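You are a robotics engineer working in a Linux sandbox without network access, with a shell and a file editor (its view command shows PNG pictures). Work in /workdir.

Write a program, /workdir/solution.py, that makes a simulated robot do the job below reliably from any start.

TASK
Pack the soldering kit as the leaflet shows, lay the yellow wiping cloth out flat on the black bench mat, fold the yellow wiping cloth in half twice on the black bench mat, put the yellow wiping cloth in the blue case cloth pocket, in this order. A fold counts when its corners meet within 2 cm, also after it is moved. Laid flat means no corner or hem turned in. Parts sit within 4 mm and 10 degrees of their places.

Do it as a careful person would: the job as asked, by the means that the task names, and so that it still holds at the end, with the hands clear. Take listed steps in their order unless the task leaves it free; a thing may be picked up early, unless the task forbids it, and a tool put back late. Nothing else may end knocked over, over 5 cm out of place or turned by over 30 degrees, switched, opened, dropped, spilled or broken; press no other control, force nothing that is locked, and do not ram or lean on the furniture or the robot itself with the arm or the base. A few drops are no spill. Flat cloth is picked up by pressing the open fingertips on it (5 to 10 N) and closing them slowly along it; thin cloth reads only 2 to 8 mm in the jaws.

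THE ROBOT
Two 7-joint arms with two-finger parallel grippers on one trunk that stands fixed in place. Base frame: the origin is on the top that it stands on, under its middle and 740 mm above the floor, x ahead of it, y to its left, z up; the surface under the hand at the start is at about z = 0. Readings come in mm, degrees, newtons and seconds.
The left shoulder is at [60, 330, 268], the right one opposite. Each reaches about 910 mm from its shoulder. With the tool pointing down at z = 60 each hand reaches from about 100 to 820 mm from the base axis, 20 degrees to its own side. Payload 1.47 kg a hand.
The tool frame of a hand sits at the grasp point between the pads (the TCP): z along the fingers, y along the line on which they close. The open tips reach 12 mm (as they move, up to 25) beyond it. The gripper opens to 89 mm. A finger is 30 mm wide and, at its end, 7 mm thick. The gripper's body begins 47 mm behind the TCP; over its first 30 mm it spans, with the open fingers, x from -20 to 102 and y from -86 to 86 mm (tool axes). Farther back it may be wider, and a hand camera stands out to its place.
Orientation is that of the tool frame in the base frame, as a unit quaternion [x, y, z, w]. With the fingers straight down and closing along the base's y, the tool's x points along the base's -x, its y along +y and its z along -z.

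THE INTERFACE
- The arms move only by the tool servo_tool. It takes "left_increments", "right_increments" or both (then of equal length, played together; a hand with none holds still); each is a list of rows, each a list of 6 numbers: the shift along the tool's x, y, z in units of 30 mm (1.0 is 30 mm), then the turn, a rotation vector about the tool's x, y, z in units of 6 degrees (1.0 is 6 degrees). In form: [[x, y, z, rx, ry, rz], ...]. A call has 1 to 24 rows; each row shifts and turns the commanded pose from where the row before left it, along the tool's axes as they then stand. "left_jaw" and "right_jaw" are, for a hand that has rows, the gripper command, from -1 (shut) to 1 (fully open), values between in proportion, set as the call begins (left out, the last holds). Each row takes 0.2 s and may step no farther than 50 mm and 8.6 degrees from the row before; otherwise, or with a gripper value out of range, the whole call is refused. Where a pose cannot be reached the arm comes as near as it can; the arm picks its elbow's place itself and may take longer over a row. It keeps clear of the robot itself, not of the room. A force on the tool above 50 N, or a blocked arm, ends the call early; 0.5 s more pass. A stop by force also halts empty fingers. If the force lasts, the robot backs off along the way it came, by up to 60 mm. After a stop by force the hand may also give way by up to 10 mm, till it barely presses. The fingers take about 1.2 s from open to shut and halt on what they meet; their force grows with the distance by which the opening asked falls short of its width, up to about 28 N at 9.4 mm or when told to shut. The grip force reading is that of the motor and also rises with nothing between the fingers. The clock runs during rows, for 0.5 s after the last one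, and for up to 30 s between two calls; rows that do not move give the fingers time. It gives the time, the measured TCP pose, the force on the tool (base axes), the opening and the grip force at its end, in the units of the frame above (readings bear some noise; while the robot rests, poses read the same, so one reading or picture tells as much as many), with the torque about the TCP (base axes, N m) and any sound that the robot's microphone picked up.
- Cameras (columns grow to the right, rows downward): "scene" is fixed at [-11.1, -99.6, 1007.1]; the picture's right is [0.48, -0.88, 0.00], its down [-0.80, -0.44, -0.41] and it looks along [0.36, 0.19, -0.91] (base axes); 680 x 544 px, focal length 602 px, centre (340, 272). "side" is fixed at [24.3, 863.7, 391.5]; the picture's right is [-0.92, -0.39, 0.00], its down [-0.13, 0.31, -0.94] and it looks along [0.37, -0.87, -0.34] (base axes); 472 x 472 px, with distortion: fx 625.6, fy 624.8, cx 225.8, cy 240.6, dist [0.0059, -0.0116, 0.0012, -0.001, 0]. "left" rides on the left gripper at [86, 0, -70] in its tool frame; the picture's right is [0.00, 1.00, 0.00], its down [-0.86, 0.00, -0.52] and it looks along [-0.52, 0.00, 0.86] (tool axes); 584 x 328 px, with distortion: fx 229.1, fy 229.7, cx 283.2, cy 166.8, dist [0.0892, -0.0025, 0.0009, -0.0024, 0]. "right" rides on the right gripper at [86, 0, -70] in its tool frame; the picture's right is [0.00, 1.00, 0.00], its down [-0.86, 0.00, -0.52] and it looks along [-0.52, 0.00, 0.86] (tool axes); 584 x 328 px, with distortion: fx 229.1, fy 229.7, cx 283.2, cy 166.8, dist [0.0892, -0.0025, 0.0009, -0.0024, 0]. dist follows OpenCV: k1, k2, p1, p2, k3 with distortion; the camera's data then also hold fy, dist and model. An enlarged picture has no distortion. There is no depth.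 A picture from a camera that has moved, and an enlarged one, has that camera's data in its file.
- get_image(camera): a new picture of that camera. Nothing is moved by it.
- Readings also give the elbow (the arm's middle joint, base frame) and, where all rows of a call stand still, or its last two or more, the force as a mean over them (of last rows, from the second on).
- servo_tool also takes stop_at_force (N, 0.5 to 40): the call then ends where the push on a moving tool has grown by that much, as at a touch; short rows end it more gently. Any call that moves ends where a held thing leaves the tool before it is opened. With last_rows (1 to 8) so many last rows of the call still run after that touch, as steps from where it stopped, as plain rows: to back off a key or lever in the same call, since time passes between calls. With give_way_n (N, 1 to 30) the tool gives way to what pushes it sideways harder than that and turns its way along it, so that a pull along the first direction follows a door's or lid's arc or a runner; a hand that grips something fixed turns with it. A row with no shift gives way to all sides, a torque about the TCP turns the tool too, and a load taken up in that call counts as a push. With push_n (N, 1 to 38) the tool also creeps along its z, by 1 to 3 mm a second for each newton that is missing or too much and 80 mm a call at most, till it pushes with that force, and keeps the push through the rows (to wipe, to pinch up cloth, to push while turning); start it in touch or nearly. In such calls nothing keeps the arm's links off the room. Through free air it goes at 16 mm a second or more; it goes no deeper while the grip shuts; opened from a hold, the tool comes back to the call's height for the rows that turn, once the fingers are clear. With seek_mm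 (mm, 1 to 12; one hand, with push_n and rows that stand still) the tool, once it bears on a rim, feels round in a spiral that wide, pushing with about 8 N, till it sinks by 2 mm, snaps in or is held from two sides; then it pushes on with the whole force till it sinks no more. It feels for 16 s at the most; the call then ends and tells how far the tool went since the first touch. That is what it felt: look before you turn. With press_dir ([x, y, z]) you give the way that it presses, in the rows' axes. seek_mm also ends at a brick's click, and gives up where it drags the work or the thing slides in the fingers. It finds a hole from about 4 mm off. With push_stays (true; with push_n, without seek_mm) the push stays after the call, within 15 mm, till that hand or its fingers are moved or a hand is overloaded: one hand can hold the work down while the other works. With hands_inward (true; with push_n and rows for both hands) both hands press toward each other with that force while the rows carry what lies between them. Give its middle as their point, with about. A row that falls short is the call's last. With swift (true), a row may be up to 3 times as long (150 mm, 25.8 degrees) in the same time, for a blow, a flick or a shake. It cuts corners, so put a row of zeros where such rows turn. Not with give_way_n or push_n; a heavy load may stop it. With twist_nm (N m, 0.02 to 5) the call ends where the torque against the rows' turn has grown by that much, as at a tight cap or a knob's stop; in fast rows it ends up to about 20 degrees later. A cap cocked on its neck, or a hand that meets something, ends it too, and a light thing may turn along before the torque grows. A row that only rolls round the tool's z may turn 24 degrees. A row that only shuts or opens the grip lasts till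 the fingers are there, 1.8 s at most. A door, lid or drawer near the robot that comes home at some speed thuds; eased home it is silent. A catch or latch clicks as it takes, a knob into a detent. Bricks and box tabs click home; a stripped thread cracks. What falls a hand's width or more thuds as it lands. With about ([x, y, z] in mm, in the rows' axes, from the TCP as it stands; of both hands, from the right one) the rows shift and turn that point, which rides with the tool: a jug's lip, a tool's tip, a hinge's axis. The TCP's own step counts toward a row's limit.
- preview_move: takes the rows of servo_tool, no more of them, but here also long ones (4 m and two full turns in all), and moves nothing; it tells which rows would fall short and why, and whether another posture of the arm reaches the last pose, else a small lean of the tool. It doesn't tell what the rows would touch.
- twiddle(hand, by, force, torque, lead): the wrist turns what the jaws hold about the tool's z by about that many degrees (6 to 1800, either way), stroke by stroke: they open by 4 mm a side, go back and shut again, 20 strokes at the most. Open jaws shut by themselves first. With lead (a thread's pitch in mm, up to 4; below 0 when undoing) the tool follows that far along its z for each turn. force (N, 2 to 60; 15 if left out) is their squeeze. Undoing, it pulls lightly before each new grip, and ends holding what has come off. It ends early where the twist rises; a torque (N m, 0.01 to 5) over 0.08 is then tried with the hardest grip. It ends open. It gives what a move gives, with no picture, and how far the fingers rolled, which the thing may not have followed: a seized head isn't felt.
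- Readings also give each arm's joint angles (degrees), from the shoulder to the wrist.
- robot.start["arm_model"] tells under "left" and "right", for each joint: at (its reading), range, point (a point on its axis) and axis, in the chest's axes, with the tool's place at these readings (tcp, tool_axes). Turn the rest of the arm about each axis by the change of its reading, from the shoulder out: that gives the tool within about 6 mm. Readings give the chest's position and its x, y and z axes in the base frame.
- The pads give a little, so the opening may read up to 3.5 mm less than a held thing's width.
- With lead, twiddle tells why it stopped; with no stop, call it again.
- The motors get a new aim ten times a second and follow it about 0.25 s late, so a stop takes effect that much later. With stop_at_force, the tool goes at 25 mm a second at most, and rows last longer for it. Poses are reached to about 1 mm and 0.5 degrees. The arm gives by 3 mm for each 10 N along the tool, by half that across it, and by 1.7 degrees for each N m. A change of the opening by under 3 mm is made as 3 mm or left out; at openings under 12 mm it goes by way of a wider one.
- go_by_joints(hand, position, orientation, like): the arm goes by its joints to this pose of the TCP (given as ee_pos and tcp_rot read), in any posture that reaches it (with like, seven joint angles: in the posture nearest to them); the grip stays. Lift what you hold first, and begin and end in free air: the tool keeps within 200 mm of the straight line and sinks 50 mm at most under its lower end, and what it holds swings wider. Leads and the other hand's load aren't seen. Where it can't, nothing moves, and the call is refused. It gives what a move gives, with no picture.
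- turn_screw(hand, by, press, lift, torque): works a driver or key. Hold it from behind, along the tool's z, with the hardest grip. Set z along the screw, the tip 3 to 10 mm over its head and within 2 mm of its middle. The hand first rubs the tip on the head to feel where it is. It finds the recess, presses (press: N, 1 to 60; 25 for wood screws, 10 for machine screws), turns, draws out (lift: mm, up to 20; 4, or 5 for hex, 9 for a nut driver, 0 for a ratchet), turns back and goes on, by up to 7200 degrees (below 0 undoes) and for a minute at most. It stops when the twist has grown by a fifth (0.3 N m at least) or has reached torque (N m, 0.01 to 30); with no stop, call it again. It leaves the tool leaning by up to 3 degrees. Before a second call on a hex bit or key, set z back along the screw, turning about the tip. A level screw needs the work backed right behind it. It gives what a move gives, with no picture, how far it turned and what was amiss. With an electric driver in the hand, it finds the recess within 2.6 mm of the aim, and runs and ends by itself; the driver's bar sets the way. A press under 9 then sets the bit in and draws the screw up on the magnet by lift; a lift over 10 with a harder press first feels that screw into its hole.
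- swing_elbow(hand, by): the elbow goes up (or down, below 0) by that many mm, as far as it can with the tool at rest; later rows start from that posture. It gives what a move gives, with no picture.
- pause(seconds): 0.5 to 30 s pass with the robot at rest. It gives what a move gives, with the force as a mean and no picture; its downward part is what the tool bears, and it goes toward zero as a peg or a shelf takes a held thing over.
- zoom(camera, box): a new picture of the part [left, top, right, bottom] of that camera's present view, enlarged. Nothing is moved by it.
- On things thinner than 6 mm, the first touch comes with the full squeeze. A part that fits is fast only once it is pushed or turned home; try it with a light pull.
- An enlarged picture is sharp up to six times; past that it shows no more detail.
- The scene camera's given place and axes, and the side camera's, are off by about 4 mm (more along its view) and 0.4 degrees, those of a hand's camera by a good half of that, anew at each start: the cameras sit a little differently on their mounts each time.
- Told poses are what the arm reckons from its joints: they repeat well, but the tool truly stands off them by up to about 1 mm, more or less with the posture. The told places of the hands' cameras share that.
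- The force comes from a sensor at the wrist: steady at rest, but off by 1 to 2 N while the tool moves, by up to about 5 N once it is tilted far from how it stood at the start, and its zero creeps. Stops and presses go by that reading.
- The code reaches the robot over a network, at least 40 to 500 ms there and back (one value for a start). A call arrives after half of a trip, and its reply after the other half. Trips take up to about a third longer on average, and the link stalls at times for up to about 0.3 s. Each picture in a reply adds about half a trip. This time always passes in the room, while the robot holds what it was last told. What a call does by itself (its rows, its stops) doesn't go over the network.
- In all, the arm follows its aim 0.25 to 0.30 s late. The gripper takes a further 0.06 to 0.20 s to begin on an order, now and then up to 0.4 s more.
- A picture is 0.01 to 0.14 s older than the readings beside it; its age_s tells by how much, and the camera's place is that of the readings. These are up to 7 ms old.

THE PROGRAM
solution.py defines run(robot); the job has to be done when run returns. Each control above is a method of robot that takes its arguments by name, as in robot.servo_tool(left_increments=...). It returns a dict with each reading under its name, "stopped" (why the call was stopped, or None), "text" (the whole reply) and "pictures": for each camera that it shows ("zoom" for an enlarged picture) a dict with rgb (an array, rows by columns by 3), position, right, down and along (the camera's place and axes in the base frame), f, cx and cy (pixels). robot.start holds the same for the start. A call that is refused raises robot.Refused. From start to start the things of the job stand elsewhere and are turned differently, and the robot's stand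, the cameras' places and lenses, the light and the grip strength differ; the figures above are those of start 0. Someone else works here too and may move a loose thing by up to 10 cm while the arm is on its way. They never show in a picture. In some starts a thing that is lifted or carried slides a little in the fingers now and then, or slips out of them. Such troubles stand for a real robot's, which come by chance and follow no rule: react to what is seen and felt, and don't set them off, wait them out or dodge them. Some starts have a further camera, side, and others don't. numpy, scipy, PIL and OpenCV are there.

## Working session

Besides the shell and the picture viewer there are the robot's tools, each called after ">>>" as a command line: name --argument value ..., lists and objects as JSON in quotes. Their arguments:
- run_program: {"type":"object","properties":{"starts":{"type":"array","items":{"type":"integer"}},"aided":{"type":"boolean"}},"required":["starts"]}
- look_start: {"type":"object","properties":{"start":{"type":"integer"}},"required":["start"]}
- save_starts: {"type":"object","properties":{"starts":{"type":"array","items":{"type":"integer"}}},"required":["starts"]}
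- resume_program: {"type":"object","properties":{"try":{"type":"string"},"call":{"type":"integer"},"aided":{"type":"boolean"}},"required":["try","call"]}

Start 0 reads:
time: 0.0
left_ee_pos: [365.4, 141.0, 327.4]
left_tcp_rot: [-0.001, 1.0, 0.0, 0.0]
left_force: [0.0, 0.0, 0.0]
left_ft_torque: [0.0, 0.0, 0.0]
left_opening: 88.8
left_grasp_force: 0.1
left_joint angles: [61.3, -25.8, -23.4, 123.2, -10.1, 80.9, -138.3]
left_elbow: [37.9, 413.9, 552.8]
right_ee_pos: [366.5, -138.0, 310.2]
right_tcp_rot: [0.0, 1.0, 0.0, 0.0]
right_force: [0.0, 0.0, 0.0]
right_ft_torque: [0.0, 0.0, 0.0]
right_opening: 88.8
right_grasp_force: 0.0
right_joint angles: [62.8, -25.7, -24.9, 125.6, -10.7, 78.1, -137.7]
right_elbow: [40.9, -415.0, 553.1]
chest position: [-0.0, 0.0, 267.8]
chest axes: [[1.0, 0.0004, 0.0], [-0.0004, 1.0, 0.0], [0.0, 0.0, 1.0]]
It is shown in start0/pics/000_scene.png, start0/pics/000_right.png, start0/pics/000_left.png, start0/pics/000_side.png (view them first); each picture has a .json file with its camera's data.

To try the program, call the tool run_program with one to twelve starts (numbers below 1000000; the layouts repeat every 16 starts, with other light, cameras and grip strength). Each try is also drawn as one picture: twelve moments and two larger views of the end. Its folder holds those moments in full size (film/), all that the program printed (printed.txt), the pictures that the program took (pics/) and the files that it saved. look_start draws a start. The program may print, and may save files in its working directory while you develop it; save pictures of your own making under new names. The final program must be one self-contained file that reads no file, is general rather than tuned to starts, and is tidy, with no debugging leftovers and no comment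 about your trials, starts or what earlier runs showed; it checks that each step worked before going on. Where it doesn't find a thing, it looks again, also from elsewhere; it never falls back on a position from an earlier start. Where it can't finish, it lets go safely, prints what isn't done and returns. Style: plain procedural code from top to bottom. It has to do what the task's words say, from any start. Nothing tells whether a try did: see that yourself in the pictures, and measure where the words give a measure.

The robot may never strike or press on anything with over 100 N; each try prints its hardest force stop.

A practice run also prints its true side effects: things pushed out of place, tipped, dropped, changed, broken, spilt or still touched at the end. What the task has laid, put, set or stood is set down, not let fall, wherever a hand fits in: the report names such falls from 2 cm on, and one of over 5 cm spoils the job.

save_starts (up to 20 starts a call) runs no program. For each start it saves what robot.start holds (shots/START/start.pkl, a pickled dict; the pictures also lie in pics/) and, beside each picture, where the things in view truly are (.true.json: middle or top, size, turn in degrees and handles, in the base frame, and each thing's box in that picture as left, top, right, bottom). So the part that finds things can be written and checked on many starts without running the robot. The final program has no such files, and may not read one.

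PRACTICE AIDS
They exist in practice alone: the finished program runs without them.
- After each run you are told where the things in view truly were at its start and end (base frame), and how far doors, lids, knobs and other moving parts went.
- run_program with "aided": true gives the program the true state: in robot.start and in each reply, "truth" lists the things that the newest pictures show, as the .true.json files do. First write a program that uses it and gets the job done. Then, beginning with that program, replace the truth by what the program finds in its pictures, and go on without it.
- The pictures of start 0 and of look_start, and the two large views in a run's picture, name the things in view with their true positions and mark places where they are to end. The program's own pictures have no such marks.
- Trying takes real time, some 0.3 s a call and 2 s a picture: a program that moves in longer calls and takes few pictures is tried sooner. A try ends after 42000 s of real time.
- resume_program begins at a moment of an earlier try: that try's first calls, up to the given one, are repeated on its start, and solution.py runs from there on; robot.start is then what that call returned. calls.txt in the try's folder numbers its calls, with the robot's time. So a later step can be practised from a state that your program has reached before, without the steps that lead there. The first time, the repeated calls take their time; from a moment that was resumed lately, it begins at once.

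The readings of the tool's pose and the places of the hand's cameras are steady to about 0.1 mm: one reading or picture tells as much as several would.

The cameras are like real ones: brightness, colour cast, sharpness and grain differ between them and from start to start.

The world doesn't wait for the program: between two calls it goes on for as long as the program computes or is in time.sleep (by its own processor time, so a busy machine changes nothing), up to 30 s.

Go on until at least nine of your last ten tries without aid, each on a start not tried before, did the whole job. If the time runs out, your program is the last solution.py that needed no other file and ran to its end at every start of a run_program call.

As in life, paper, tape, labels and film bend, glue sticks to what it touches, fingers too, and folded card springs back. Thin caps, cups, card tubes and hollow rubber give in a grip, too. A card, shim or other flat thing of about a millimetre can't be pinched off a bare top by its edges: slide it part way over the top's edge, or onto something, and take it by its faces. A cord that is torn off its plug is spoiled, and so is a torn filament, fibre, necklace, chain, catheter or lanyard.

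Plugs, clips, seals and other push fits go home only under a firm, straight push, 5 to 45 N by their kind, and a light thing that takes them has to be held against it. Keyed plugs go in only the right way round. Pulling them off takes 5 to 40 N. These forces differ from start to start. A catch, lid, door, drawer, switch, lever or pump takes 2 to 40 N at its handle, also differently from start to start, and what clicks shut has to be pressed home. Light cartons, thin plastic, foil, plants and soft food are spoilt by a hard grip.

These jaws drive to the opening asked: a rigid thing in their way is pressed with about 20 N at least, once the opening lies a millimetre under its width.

```bash
cd /workdir; ls -laR . | head -60; cat start0/pics/*.json | head -200; nproc; free -g
```

```text
.:
total 16
drwxr-xr-x  4 agent agent 4096 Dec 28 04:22 .
drwxr-xr-x 22 root  root  4096 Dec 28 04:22 ..
drwxr-xr-x  2 agent agent 4096 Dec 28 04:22 pics
drwxr-xr-x  3 agent agent 4096 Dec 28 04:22 start0

./pics:
total 8
drwxr-xr-x 2 agent agent 4096 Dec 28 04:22 .
drwxr-xr-x 4 agent agent 4096 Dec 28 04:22 ..

./start0:
total 12
drwxr-xr-x 3 agent agent 4096 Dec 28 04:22 .
drwxr-xr-x 4 agent agent 4096 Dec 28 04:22 ..
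drwxr-xr-x 2 agent agent 4096 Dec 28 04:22 pics

./start0/pics:
total 1540
drwxr-xr-x 2 agent agent   4096 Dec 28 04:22 .
drwxr-xr-x 3 agent agent   4096 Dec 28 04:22 ..
-rw-r--r-- 1 agent agent    271 Jan  1  1970 000_left.json
-rw-r--r-- 1 agent agent 280519 Jan  1  1970 000_left.png
-rw-r--r-- 1 agent agent    273 Jan  1  1970 000_right.json
-rw-r--r-- 1 agent agent 268022 Jan  1  1970 000_right.png
-rw-r--r-- 1 agent agent    196 Jan  1  1970 000_scene.json
-rw-r--r-- 1 agent agent 610708 Jan  1  1970 000_scene.png
-rw-r--r-- 1 agent agent    272 Jan  1  1970 000_side.json
-rw-r--r-- 1 agent agent 382026 Jan  1  1970 000_side.png
{"position": [280.3, 140.4, 397.8], "right": [-0.0018, 1.0, -0.0018], "down": [0.855, 0.0025, 0.5185], "along": [0.5185, -0.0005, -0.855], "f": 229.1, "cx": 283.2, "cy": 166.8, "fy": 229.7, "dist": [0.0892, -0.0025, 0.0009, -0.0024, 0], "model": "radial", "age_s": 0.021}{"position": [281.2, -137.6, 380.5], "right": [-0.0012, 1.0, -0.0011], "down": [0.8551, 0.0017, 0.5183], "along": [0.5183, -0.0003, -0.8551], "f": 229.1, "cx": 283.2, "cy": 166.8, "fy": 229.7, "dist": [0.0892, -0.0025, 0.0009, -0.0024, 0], "model": "radial", "age_s": 0.02}{"position": [-11.1, -99.6, 1007.1], "right": [0.4778, -0.8785, 0.0], "down": [-0.8029, -0.4367, -0.4058], "along": [0.3565, 0.1939, -0.9139], "f": 601.5, "cx": 340.0, "cy": 272.0, "age_s": 0.044}{"position": [24.3, 863.7, 391.5], "right": [-0.9204, -0.391, 0.0], "down": [-0.1327, 0.3123, -0.9407], "along": [0.3678, -0.8658, -0.3393], "f": 625.6, "cx": 225.8, "cy": 240.6, "fy": 624.8, "dist": [0.0059, -0.0116, 0.0012, -0.001, 0], "model": "radial", "age_s": 0.019}2
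               total        used        free      shared  buff/cache   available
Mem:               3           0           3           0           0           3
Swap:              0           0           0
```

View /workdir/start0/pics/000_scene.png

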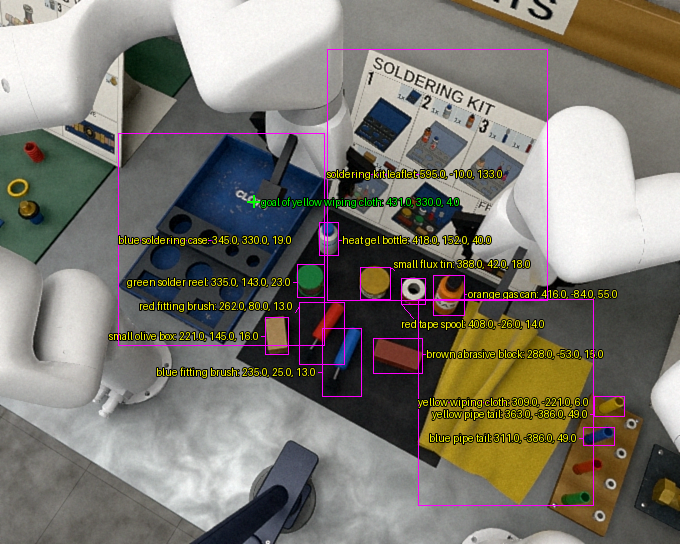

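View /workdir/start0/pics/000_right.png

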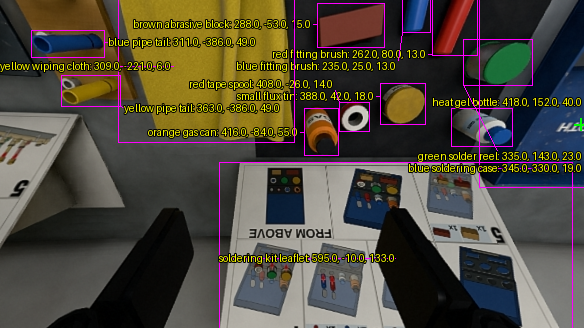

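View /workdir/start0/pics/000_left.png

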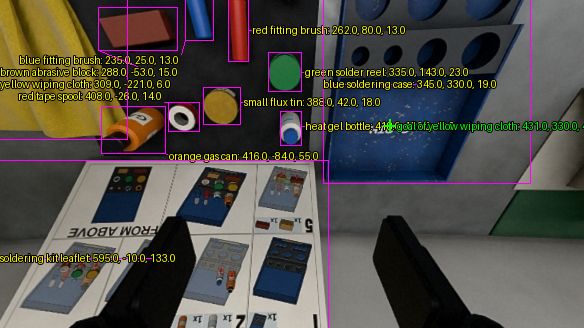

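View /workdir/start0/pics/000_side.png

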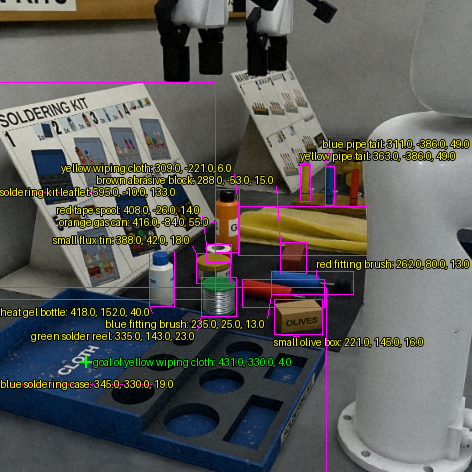

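>>> save_starts --starts '[0,1,2,3,4,5,6,7,8,9,10,11,12,13,14,15]'

```text
shots/0: start.pkl, pics/000_scene.true.json, pics/000_right.true.json, pics/000_left.true.json, pics/000_side.true.json
shots/1: start.pkl, pics/000_scene.true.json, pics/000_right.true.json, pics/000_left.true.json, pics/000_side.true.json
shots/2: start.pkl, pics/000_scene.true.json, pics/000_right.true.json, pics/000_left.true.json, pics/000_side.true.json
shots/3: start.pkl, pics/000_scene.true.json, pics/000_right.true.json, pics/000_left.true.json, pics/000_side.true.json
shots/4: start.pkl, pics/000_scene.true.json, pics/000_right.true.json, pics/000_left.true.json, pics/000_side.true.json
shots/5: start.pkl, pics/000_scene.true.json, pics/000_right.true.json, pics/000_left.true.json, pics/000_side.true.json
shots/6: start.pkl, pics/000_scene.true.json, pics/000_right.true.json, pics/000_left.true.json, pics/000_side.true.json
shots/7: start.pkl, pics/000_scene.true.json, pics/000_right.true.json, pics/000_left.true.json, pics/000_side.true.json
shots/8: start.pkl, pics/000_scene.true.json, pics/000_right.true.json, pics/000_left.true.json, pics/000_side.true.json
shots/9: start.pkl, pics/000_scene.true.json, pics/000_right.true.json, pics/000_left.true.json, pics/000_side.true.json
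shots/10: start.pkl, pics/000_scene.true.json, pics/000_right.true.json, pics/000_left.true.json, pics/000_side.true.json
shots/11: start.pkl, pics/000_scene.true.json, pics/000_right.true.json, pics/000_left.true.json, pics/000_side.true.json
shots/12: start.pkl, pics/000_scene.true.json, pics/000_right.true.json, pics/000_left.true.json, pics/000_side.true.json
shots/13: start.pkl, pics/000_scene.true.json, pics/000_right.true.json, pics/000_left.true.json, pics/000_side.true.json
shots/14: start.pkl, pics/000_scene.true.json, pics/000_right.true.json, pics/000_left.true.json, pics/000_side.true.json
shots/15: start.pkl, pics/000_scene.true.json, pics/000_right.true.json, pics/000_left.true.json, pics/000_side.true.json
```

```bash
cd /workdir; ls shots/0 shots/0/pics; python3 -c "
import json,pickle
d=json.load(open('shots/0/pics/000_scene.true.json'))
print(json.dumps(d,indent=None)[:8000])
s=pickle.load(open('shots/0/start.pkl','rb'))
for k,v in s.items():
    if k!='pictures': print(k,':',v)
print({k:{kk:(vv if kk!='rgb' else vv.shape) for kk,vv in v.items()} for k,v in s['pictures'].items()})
"; python3 -V; pip list 2>/dev/null
```

```text
shots/0:
pics
start.pkl

shots/0/pics:
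000_left.json
000_left.png
000_left.true.json
000_right.json
000_right.png
000_right.true.json
000_scene.json
000_scene.png
000_scene.true.json
000_side.json
000_side.png
000_side.true.json
{"time_s": 0.0, "things": [{"name": "orange gas can", "centre": [416.0, -84.0, 55.0], "size": [39.0, 39.0, 106.0], "yaw": -84.0, "tilt": 0, "foot_top_z": [2.0, 108.0], "box": [433, 275, 464, 315]}, {"name": "heat gel bottle", "centre": [418.0, 152.0, 40.0], "size": [33.0, 33.0, 76.0], "yaw": -45.0, "tilt": 0, "foot_top_z": [2.0, 78.0], "box": [319, 222, 338, 255]}, {"name": "red fitting brush", "centre": [262.0, 80.0, 13.0], "size": [22.0, 22.0, 120.0], "yaw": -93.0, "tilt": 90, "foot_top_z": [2.0, 24.0], "box": [299, 302, 344, 364]}, {"name": "blue fitting brush", "centre": [235.0, 25.0, 13.0], "size": [22.0, 22.0, 120.0], "yaw": -85.0, "tilt": 90, "foot_top_z": [2.0, 24.0], "box": [322, 328, 361, 396]}, {"name": "small flux tin", "centre": [388.0, 42.0, 18.0], "size": [51.0, 51.0, 31.0], "yaw": 101.0, "tilt": 0, "foot_top_z": [2.0, 33.0], "box": [360, 267, 390, 299]}, {"name": "green solder reel", "centre": [335.0, 143.0, 23.0], "size": [46.0, 46.0, 42.0], "yaw": 116.0, "tilt": 0, "foot_top_z": [2.0, 44.0], "box": [297, 264, 324, 297]}, {"name": "red tape spool", "centre": [408.0, -26.0, 14.0], "size": [40.0, 40.0, 24.0], "yaw": -177.0, "tilt": 0, "foot_top_z": [2.0, 26.0], "box": [401, 278, 425, 304]}, {"name": "brown abrasive block", "centre": [288.0, -53.0, 15.0], "size": [78.0, 32.0, 26.0], "yaw": -81.0, "tilt": 0, "foot_top_z": [2.0, 28.0], "box": [373, 338, 422, 373]}, {"name": "small olive box", "centre": [221.0, 145.0, 16.0], "size": [56.0, 32.0, 28.0], "yaw": 37.0, "tilt": 0, "foot_top_z": [2.0, 30.0], "box": [265, 317, 288, 354]}, {"name": "yellow wiping cloth", "centre":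 [309.0, -221.0, 6.0], "corners": [[168.0, -327.0, 1.0], [441.0, -354.0, 1.0], [446.0, -119.0, 4.0], [175.0, -148.0, 3.0]], "top_z": 31.0, "own_corners": [[175.0, -148.0, 3.0], [168.0, -327.0, 1.0], [441.0, -354.0, 1.0], [446.0, -119.0, 4.0]], "lies_open": 0.64, "box": [418, 299, 593, 505]}, {"name": "black bench mat", "top": [322.0, 0.0, 2.0], "size": [380.0, 335.0], "yaw": 90.0}, {"name": "blue case cloth pocket", "top": [431.0, 330.0, 4.0], "size": [212.0, 179.0], "yaw": 90.0}, {"name": "soldering kit leaflet", "centre": [595.0, -10.0, 133.0], "size": [420.0, 193.0, 265.0], "yaw": -90.0, "tilt": 0, "foot_top_z": [0.0, 265.0], "box": [327, 49, 547, 300]}, {"name": "yellow pipe tail", "centre": [363.0, -386.0, 49.0], "size": [15.0, 15.0, 85.0], "yaw": 90.0, "tilt": 0, "foot_top_z": [6.0, 91.0], "box": [594, 396, 624, 416]}, {"name": "blue pipe tail", "centre": [311.0, -386.0, 49.0], "size": [15.0, 15.0, 85.0], "yaw": 90.0, "tilt": 0, "foot_top_z": [6.0, 91.0], "box": [583, 427, 614, 445]}, {"name": "blue soldering case", "centre": [345.0, 330.0, 19.0], "size": [220.0, 360.0, 38.0], "yaw": -90.0, "tilt": 0, "foot_top_z": [0.0, 38.0], "box": [118, 133, 324, 345]}]}
stopped : None
text : time: 0.0
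left_ee_pos: [365.4, 141.0, 327.4]
left_tcp_rot: [-0.001, 1.0, 0.0, 0.0]
left_force: [0.0, 0.0, 0.0]
left_ft_torque: [0.0, 0.0, 0.0]
left_opening: 88.8
left_grasp_force: 0.1
left_joint angles: [61.3, -25.8, -23.4, 123.2, -10.1, 80.9, -138.3]
left_elbow: [37.9, 413.9, 552.8]
right_ee_pos: [366.5, -138.0, 310.2]
right_tcp_rot: [0.0, 1.0, 0.0, 0.0]
right_force: [0.0, 0.0, 0.0]
right_ft_torque: [0.0, 0.0, 0.0]
right_opening: 88.8
right_grasp_force: 0.0
right_joint angles: [62.8, -25.7, -24.9, 125.6, -10.7, 78.1, -137.7]
right_elbow: [40.9, -415.0, 553.1]
chest position: [-0.0, 0.0, 267.8]
chest axes: [[1.0, 0.0004, 0.0], [-0.0004, 1.0, 0.0], [0.0, 0.0, 1.0]]
time : 0.0
left_ee_pos : [365.4, 141.0, 327.4]
left_tcp_rot : [-0.001, 1.0, 0.0, 0.0]
left_force : [0.0, 0.0, 0.0]
left_ft_torque : [0.0, 0.0, 0.0]
left_opening : 88.8
left_grasp_force : 0.1
left_joint angles : [61.3, -25.8, -23.4, 123.2, -10.1, 80.9, -138.3]
left_elbow : [37.9, 413.9, 552.8]
right_ee_pos : [366.5, -138.0, 310.2]
right_tcp_rot : [0.0, 1.0, 0.0, 0.0]
right_force : [0.0, 0.0, 0.0]
right_ft_torque : [0.0, 0.0, 0.0]
right_opening : 88.8
right_grasp_force : 0.0
right_joint angles : [62.8, -25.7, -24.9, 125.6, -10.7, 78.1, -137.7]
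right_elbow : [40.9, -415.0, 553.1]
chest position : [-0.0, 0.0, 267.8]
chest axes : [[1.0, 0.0004, 0.0], [-0.0004, 1.0, 0.0], [0.0, 0.0, 1.0]]
arm_model : {'left': {'at': [61.34, -25.84, -23.42, 123.17, -10.11, 80.93, -138.31], 'range': [[-175.0, 175.0], [-116.0, 118.0], [-175.0, 175.0], [-3.0, 181.0], [-175.0, 175.0], [-95.0, 178.0], [-175.0, 175.0]], 'point': [[60.0, 330.0, 0.0], [60.0, 330.0, 0.0], [-1.2, 442.0, 263.8], [37.9, 414.0, 284.7], [308.6, 191.4, 306.1], [308.6, 191.4, 306.1], [365.4, 140.9, 209.1]], 'axis': [[0.0, 0.0, -1.0], [0.8775, 0.4797, 0.0], [0.209, -0.3824, -0.9001], [0.6336, 0.754, -0.1732], [-0.7379, 0.6563, 0.1576], [0.6646, 0.7472, 0.0002], [-0.0001, -0.0002, 1.0]], 'slides': [False, False, False, False, False, False, False], 'tcp': [365.4, 140.9, 59.3], 'tool_axes': [[-1.0, -0.0006, -0.0001], [-0.0006, 1.0, 0.0002], [0.0001, 0.0002, -1.0]]}, 'right': {'at': [62.81, -25.71, -24.92, 125.64, -10.73, 78.14, -137.68], 'range': [[-175.0, 175.0], [-116.0, 118.0], [-175.0, 175.0], [-3.0, 181.0], [-175.0, 175.0], [-95.0, 178.0], [-175.0, 175.0]], 'point': [[60.0, -330.0, 0.0], [60.0, -330.0, 0.0], [1.9, -443.1, 264.0], [41.2, -415.0, 284.7], [310.3, -189.5, 288.9], [310.3, -189.5, 288.9], [366.5, -138.2, 191.9]], 'axis': [[0.0, 0.0, 1.0], [-0.8895, 0.4569, 0.0], [-0.1982, -0.3858, 0.901], [-0.6332, 0.7521, 0.1828], [0.7236, 0.659, -0.2053], [-0.6733, 0.7394, 0.0006], [-0.0002, 0.0006, -1.0]], 'slides': [False, False, False, False, False, False, False], 'tcp': [366.5, -138.1, 42.1], 'tool_axes': [[-1.0, 0.0, 0.0002], [0.0, 1.0, 0.0006], [-0.0002, 0.0006, -1.0]]}}
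{'scene': {'position': array([ -11.1,  -99.6, 1007.1]), 'right': array([ 0.4778, -0.8785,  0.    ]), 'down': array([-0.8029, -0.4367, -0.4058]), 'along': array([ 0.3565,  0.1939, -0.9139]), 'f': 601.5, 'cx': 340.0, 'cy': 272.0, 'age_s': 0.044, 'rgb': (544, 680, 3)}, 'right': {'position': array([ 281.2, -137.6,  380.5]), 'right': array([-0.0012,  1.    , -0.0011]), 'down': array([0.8551, 0.0017, 0.5183]), 'along': array([ 5.183e-01, -3.000e-04, -8.551e-01]), 'f': 229.1, 'cx': 283.2, 'cy': 166.8, 'fy': 229.7, 'dist': array([ 0.0892, -0.0025,  0.0009, -0.0024,  0.    ]), 'model': 'radial', 'age_s': 0.02, 'rgb': (328, 584, 3)}, 'left': {'position': array([280.3, 140.4, 397.8]), 'right': array([-0.0018,  1.    , -0.0018]), 'down': array([0.855 , 0.0025, 0.5185]), 'along': array([ 5.185e-01, -5.000e-04, -8.550e-01]), 'f': 229.1, 'cx': 283.2, 'cy': 166.8, 'fy': 229.7, 'dist': array([ 0.0892, -0.0025,  0.0009, -0.0024,  0.    ]), 'model': 'radial', 'age_s': 0.021, 'rgb': (328, 584, 3)}, 'side': {'position': array([ 24.3, 863.7, 391.5]), 'right': array([-0.9204, -0.391 ,  0.    ]), 'down': array([-0.1327,  0.3123, -0.9407]), 'along': array([ 0.3678, -0.8658, -0.3393]), 'f': 625.6, 'cx': 225.8, 'cy': 240.6, 'fy': 624.8, 'dist': array([ 0.0059, -0.0116,  0.0012, -0.001 ,  0.    ]), 'model': 'radial', 'age_s': 0.019, 'rgb': (472, 472, 3)}}
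Python 3.13.15
```

```bash
cd /workdir; mkdir -p v; python3 -c "
import cv2,numpy as np,scipy,PIL
print(cv2.__version__,np.__version__,scipy.__version__)
import pickle
for g in range(4):
    ims=[]
    for i in range(4*g,4*g+4):
        s=pickle.load(open(f'shots/{i}/start.pkl','rb'))
        im=s['pictures']['scene']['rgb'][:,:,::-1].copy()
        im=cv2.resize(im,(850,680),interpolation=cv2.INTER_CUBIC)
        cv2.putText(im,str(i),(10,30),0,1,(0,0,255),2)
        ims.append(im)
    cv2.imwrite(f'v/m{g}.png',np.vstack([np.hstack(ims[:2]),np.hstack(ims[2:])]))
for i in range(16):
    s=pickle.load(open(f'shots/{i}/start.pkl','rb'))
    print(i,{k:(v['rgb'].shape,v['f'],v['position'].tolist()) for k,v in s['pictures'].items()})
    print('   ',s['left_ee_pos'],s['right_ee_pos'],s['chest position'],s['chest axes'][0])
"
```

```text
4.12.0 2.3.5 1.16.1
0 {'scene': ((544, 680, 3), 601.5, [-11.1, -99.6, 1007.1]), 'right': ((328, 584, 3), 229.1, [281.2, -137.6, 380.5]), 'left': ((328, 584, 3), 229.1, [280.3, 140.4, 397.8]), 'side': ((472, 472, 3), 625.6, [24.3, 863.7, 391.5])}
    [365.4, 141.0, 327.4] [366.5, -138.0, 310.2] [-0.0, 0.0, 267.8] [1.0, 0.0004, 0.0]
1 {'scene': ((544, 680, 3), 607.6, [36.4, -50.8, 1029.7]), 'right': ((328, 584, 3), 229.1, [353.2, -149.2, 360.4]), 'left': ((328, 584, 3), 229.1, [334.1, 193.6, 365.1]), 'side': ((472, 472, 3), 579.8, [310.8, 805.5, 638.3])}
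    [420.3, 194.1, 294.4] [438.4, -148.7, 290.1] [0.1, -0.1, 268.0] [1.0, 0.0004, 0.0]
2 {'scene': ((544, 680, 3), 634.8, [73.1, -180.8, 1016.0]), 'right': ((328, 584, 3), 229.1, [341.5, -179.2, 341.9]), 'left': ((328, 584, 3), 229.1, [274.1, 153.8, 404.6]), 'side': ((472, 472, 3), 558.9, [309.3, 770.0, 693.1])}
    [360.0, 153.1, 334.0] [427.8, -178.7, 271.5] [0.1, 0.0, 267.9] [1.0, 0.0004, 0.0]
3 {'scene': ((544, 680, 3), 696.7, [152.3, 184.5, 1060.3]), 'right': ((328, 584, 3), 229.1, [436.0, 3.5, 333.1]), 'left': ((328, 584, 3), 229.1, [360.0, 479.4, 355.0]), 'side': ((472, 472, 3), 595.9, [-156.0, -278.4, 826.7])}
    [445.8, 480.2, 284.5] [521.0, 3.4, 262.7] [0.0, -0.1, 268.1] [1.0, 0.0004, 0.0]
4 {'scene': ((544, 680, 3), 608.3, [66.2, -39.6, 1039.4]), 'right': ((328, 584, 3), 229.1, [331.9, -199.6, 376.1]), 'left': ((328, 584, 3), 229.1, [332.4, 200.4, 341.0]), 'side': ((472, 472, 3), 656.3, [-421.7, -679.2, 1471.2])}
    [417.2, 200.1, 270.3] [418.1, -200.1, 306.0] [0.1, 0.1, 268.1] [1.0, 0.0004, 0.0]
5 {'scene': ((544, 680, 3), 648.8, [11.7, 52.6, 1072.4]), 'right': ((328, 584, 3), 229.1, [348.7, -472.1, 334.7]), 'left': ((328, 584, 3), 229.1, [416.3, 3.7, 344.1]), 'side': ((472, 472, 3), 656.3, [-390.1, 584.9, 1069.4])}
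    [502.4, 4.2, 273.7] [433.5, -471.6, 264.1] [0.1, -0.0, 268.0] [1.0, 0.0004, 0.0]
6 {'scene': ((544, 680, 3), 747.3, [-66.6, 153.0, 1363.9]), 'right': ((328, 584, 3), 229.1, [270.0, -161.7, 415.2]), 'left': ((328, 584, 3), 229.1, [351.7, 153.1, 321.8]), 'side': ((472, 472, 3), 617.8, [-116.0, -392.6, 843.8])}
    [436.9, 152.8, 251.2] [356.3, -162.1, 344.6] [0.0, -0.1, 267.9] [1.0, 0.0, 0.0]
7 {'scene': ((544, 680, 3), 611.5, [149.0, -22.7, 1058.5]), 'right': ((328, 584, 3), 229.1, [353.0, -148.4, 346.8]), 'left': ((328, 584, 3), 229.1, [344.7, 167.5, 339.1]), 'side': ((472, 472, 3), 604.2, [73.4, 892.1, 324.6])}
    [430.7, 168.2, 268.2] [438.0, -148.2, 276.4] [-0.0, 0.0, 267.9] [1.0, 0.0004, 0.0]
8 {'scene': ((544, 680, 3), 747.3, [-56.4, 238.2, 1368.3]), 'right': ((328, 584, 3), 229.1, [303.7, -34.5, 364.5]), 'left': ((328, 584, 3), 229.1, [413.7, 377.1, 324.0]), 'side': ((472, 472, 3), 609.5, [316.5, -543.6, 751.5])}
    [498.6, 377.0, 253.7] [389.5, -34.7, 294.1] [0.0, -0.1, 268.1] [1.0, 0.0004, 0.0]
9 {'scene': ((544, 680, 3), 628.8, [17.1, -8.3, 1027.3]), 'right': ((328, 584, 3), 229.1, [282.2, -136.8, 404.7]), 'left': ((328, 584, 3), 229.1, [272.2, 158.7, 395.7]), 'side': ((472, 472, 3), 627.6, [168.5, 762.4, 689.0])}
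    [357.8, 159.7, 324.9] [367.2, -136.9, 334.2] [-0.1, 0.1, 268.0] [1.0, 0.0004, 0.0]
10 {'scene': ((544, 680, 3), 728.5, [-29.7, 119.4, 1008.2]), 'right': ((328, 584, 3), 229.1, [277.0, -144.8, 412.8]), 'left': ((328, 584, 3), 229.1, [392.4, 263.0, 323.9]), 'side': ((472, 472, 3), 463.2, [532.7, -676.0, 653.4])}
    [477.9, 262.3, 253.7] [363.0, -145.1, 341.8] [0.0, 0.1, 267.9] [1.0, 0.0004, 0.0]
11 {'scene': ((544, 680, 3), 640.1, [62.4, -21.0, 1030.9]), 'right': ((328, 584, 3), 229.1, [282.5, -427.5, 418.1]), 'left': ((328, 584, 3), 229.1, [376.1, -20.3, 405.1]), 'side': ((472, 472, 3), 548.0, [87.5, -816.2, 747.0])}
    [462.5, -19.9, 334.5] [367.0, -426.8, 347.7] [0.1, -0.1, 268.0] [1.0, 0.0, 0.0]
12 {'scene': ((544, 680, 3), 634.4, [53.5, 4.7, 1038.9]), 'right': ((328, 584, 3), 229.1, [331.0, -202.1, 380.3]), 'left': ((328, 584, 3), 229.1, [262.0, 178.9, 413.9]), 'side': ((472, 472, 3), 527.2, [361.4, 786.9, 663.6])}
    [348.2, 179.5, 343.3] [416.1, -201.9, 310.2] [0.1, 0.1, 267.9] [1.0, 0.0004, 0.0]
13 {'scene': ((544, 680, 3), 743.3, [-85.3, 142.9, 1010.2]), 'right': ((328, 584, 3), 229.1, [283.0, -130.9, 379.3]), 'left': ((328, 584, 3), 229.1, [316.9, 229.7, 377.4]), 'side': ((472, 472, 3), 566.7, [404.7, 808.8, 635.1])}
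    [402.6, 228.8, 306.8] [369.5, -130.8, 309.1] [-0.1, 0.0, 268.0] [1.0, 0.0, 0.0]
14 {'scene': ((544, 680, 3), 675.7, [142.5, -84.8, 1094.0]), 'right': ((328, 584, 3), 229.1, [289.5, -113.9, 391.6]), 'left': ((328, 584, 3), 229.1, [259.7, 183.7, 418.9]), 'side': ((472, 472, 3), 656.3, [34.9, 906.6, 448.2])}
    [345.1, 184.4, 348.4] [374.4, -114.3, 321.0] [0.1, 0.0, 268.0] [1.0, 0.0004, 0.0]
15 {'scene': ((544, 680, 3), 747.0, [-40.8, 54.5, 999.6]), 'right': ((328, 584, 3), 229.1, [338.2, -323.7, 373.0]), 'left': ((328, 584, 3), 229.1, [304.5, 37.6, 346.6]), 'side': ((472, 472, 3), 656.3, [234.8, -985.6, 1005.0])}
    [390.1, 37.3, 276.0] [424.6, -323.2, 302.7] [-0.1, -0.0, 268.0] [1.0, 0.0004, 0.0]
```

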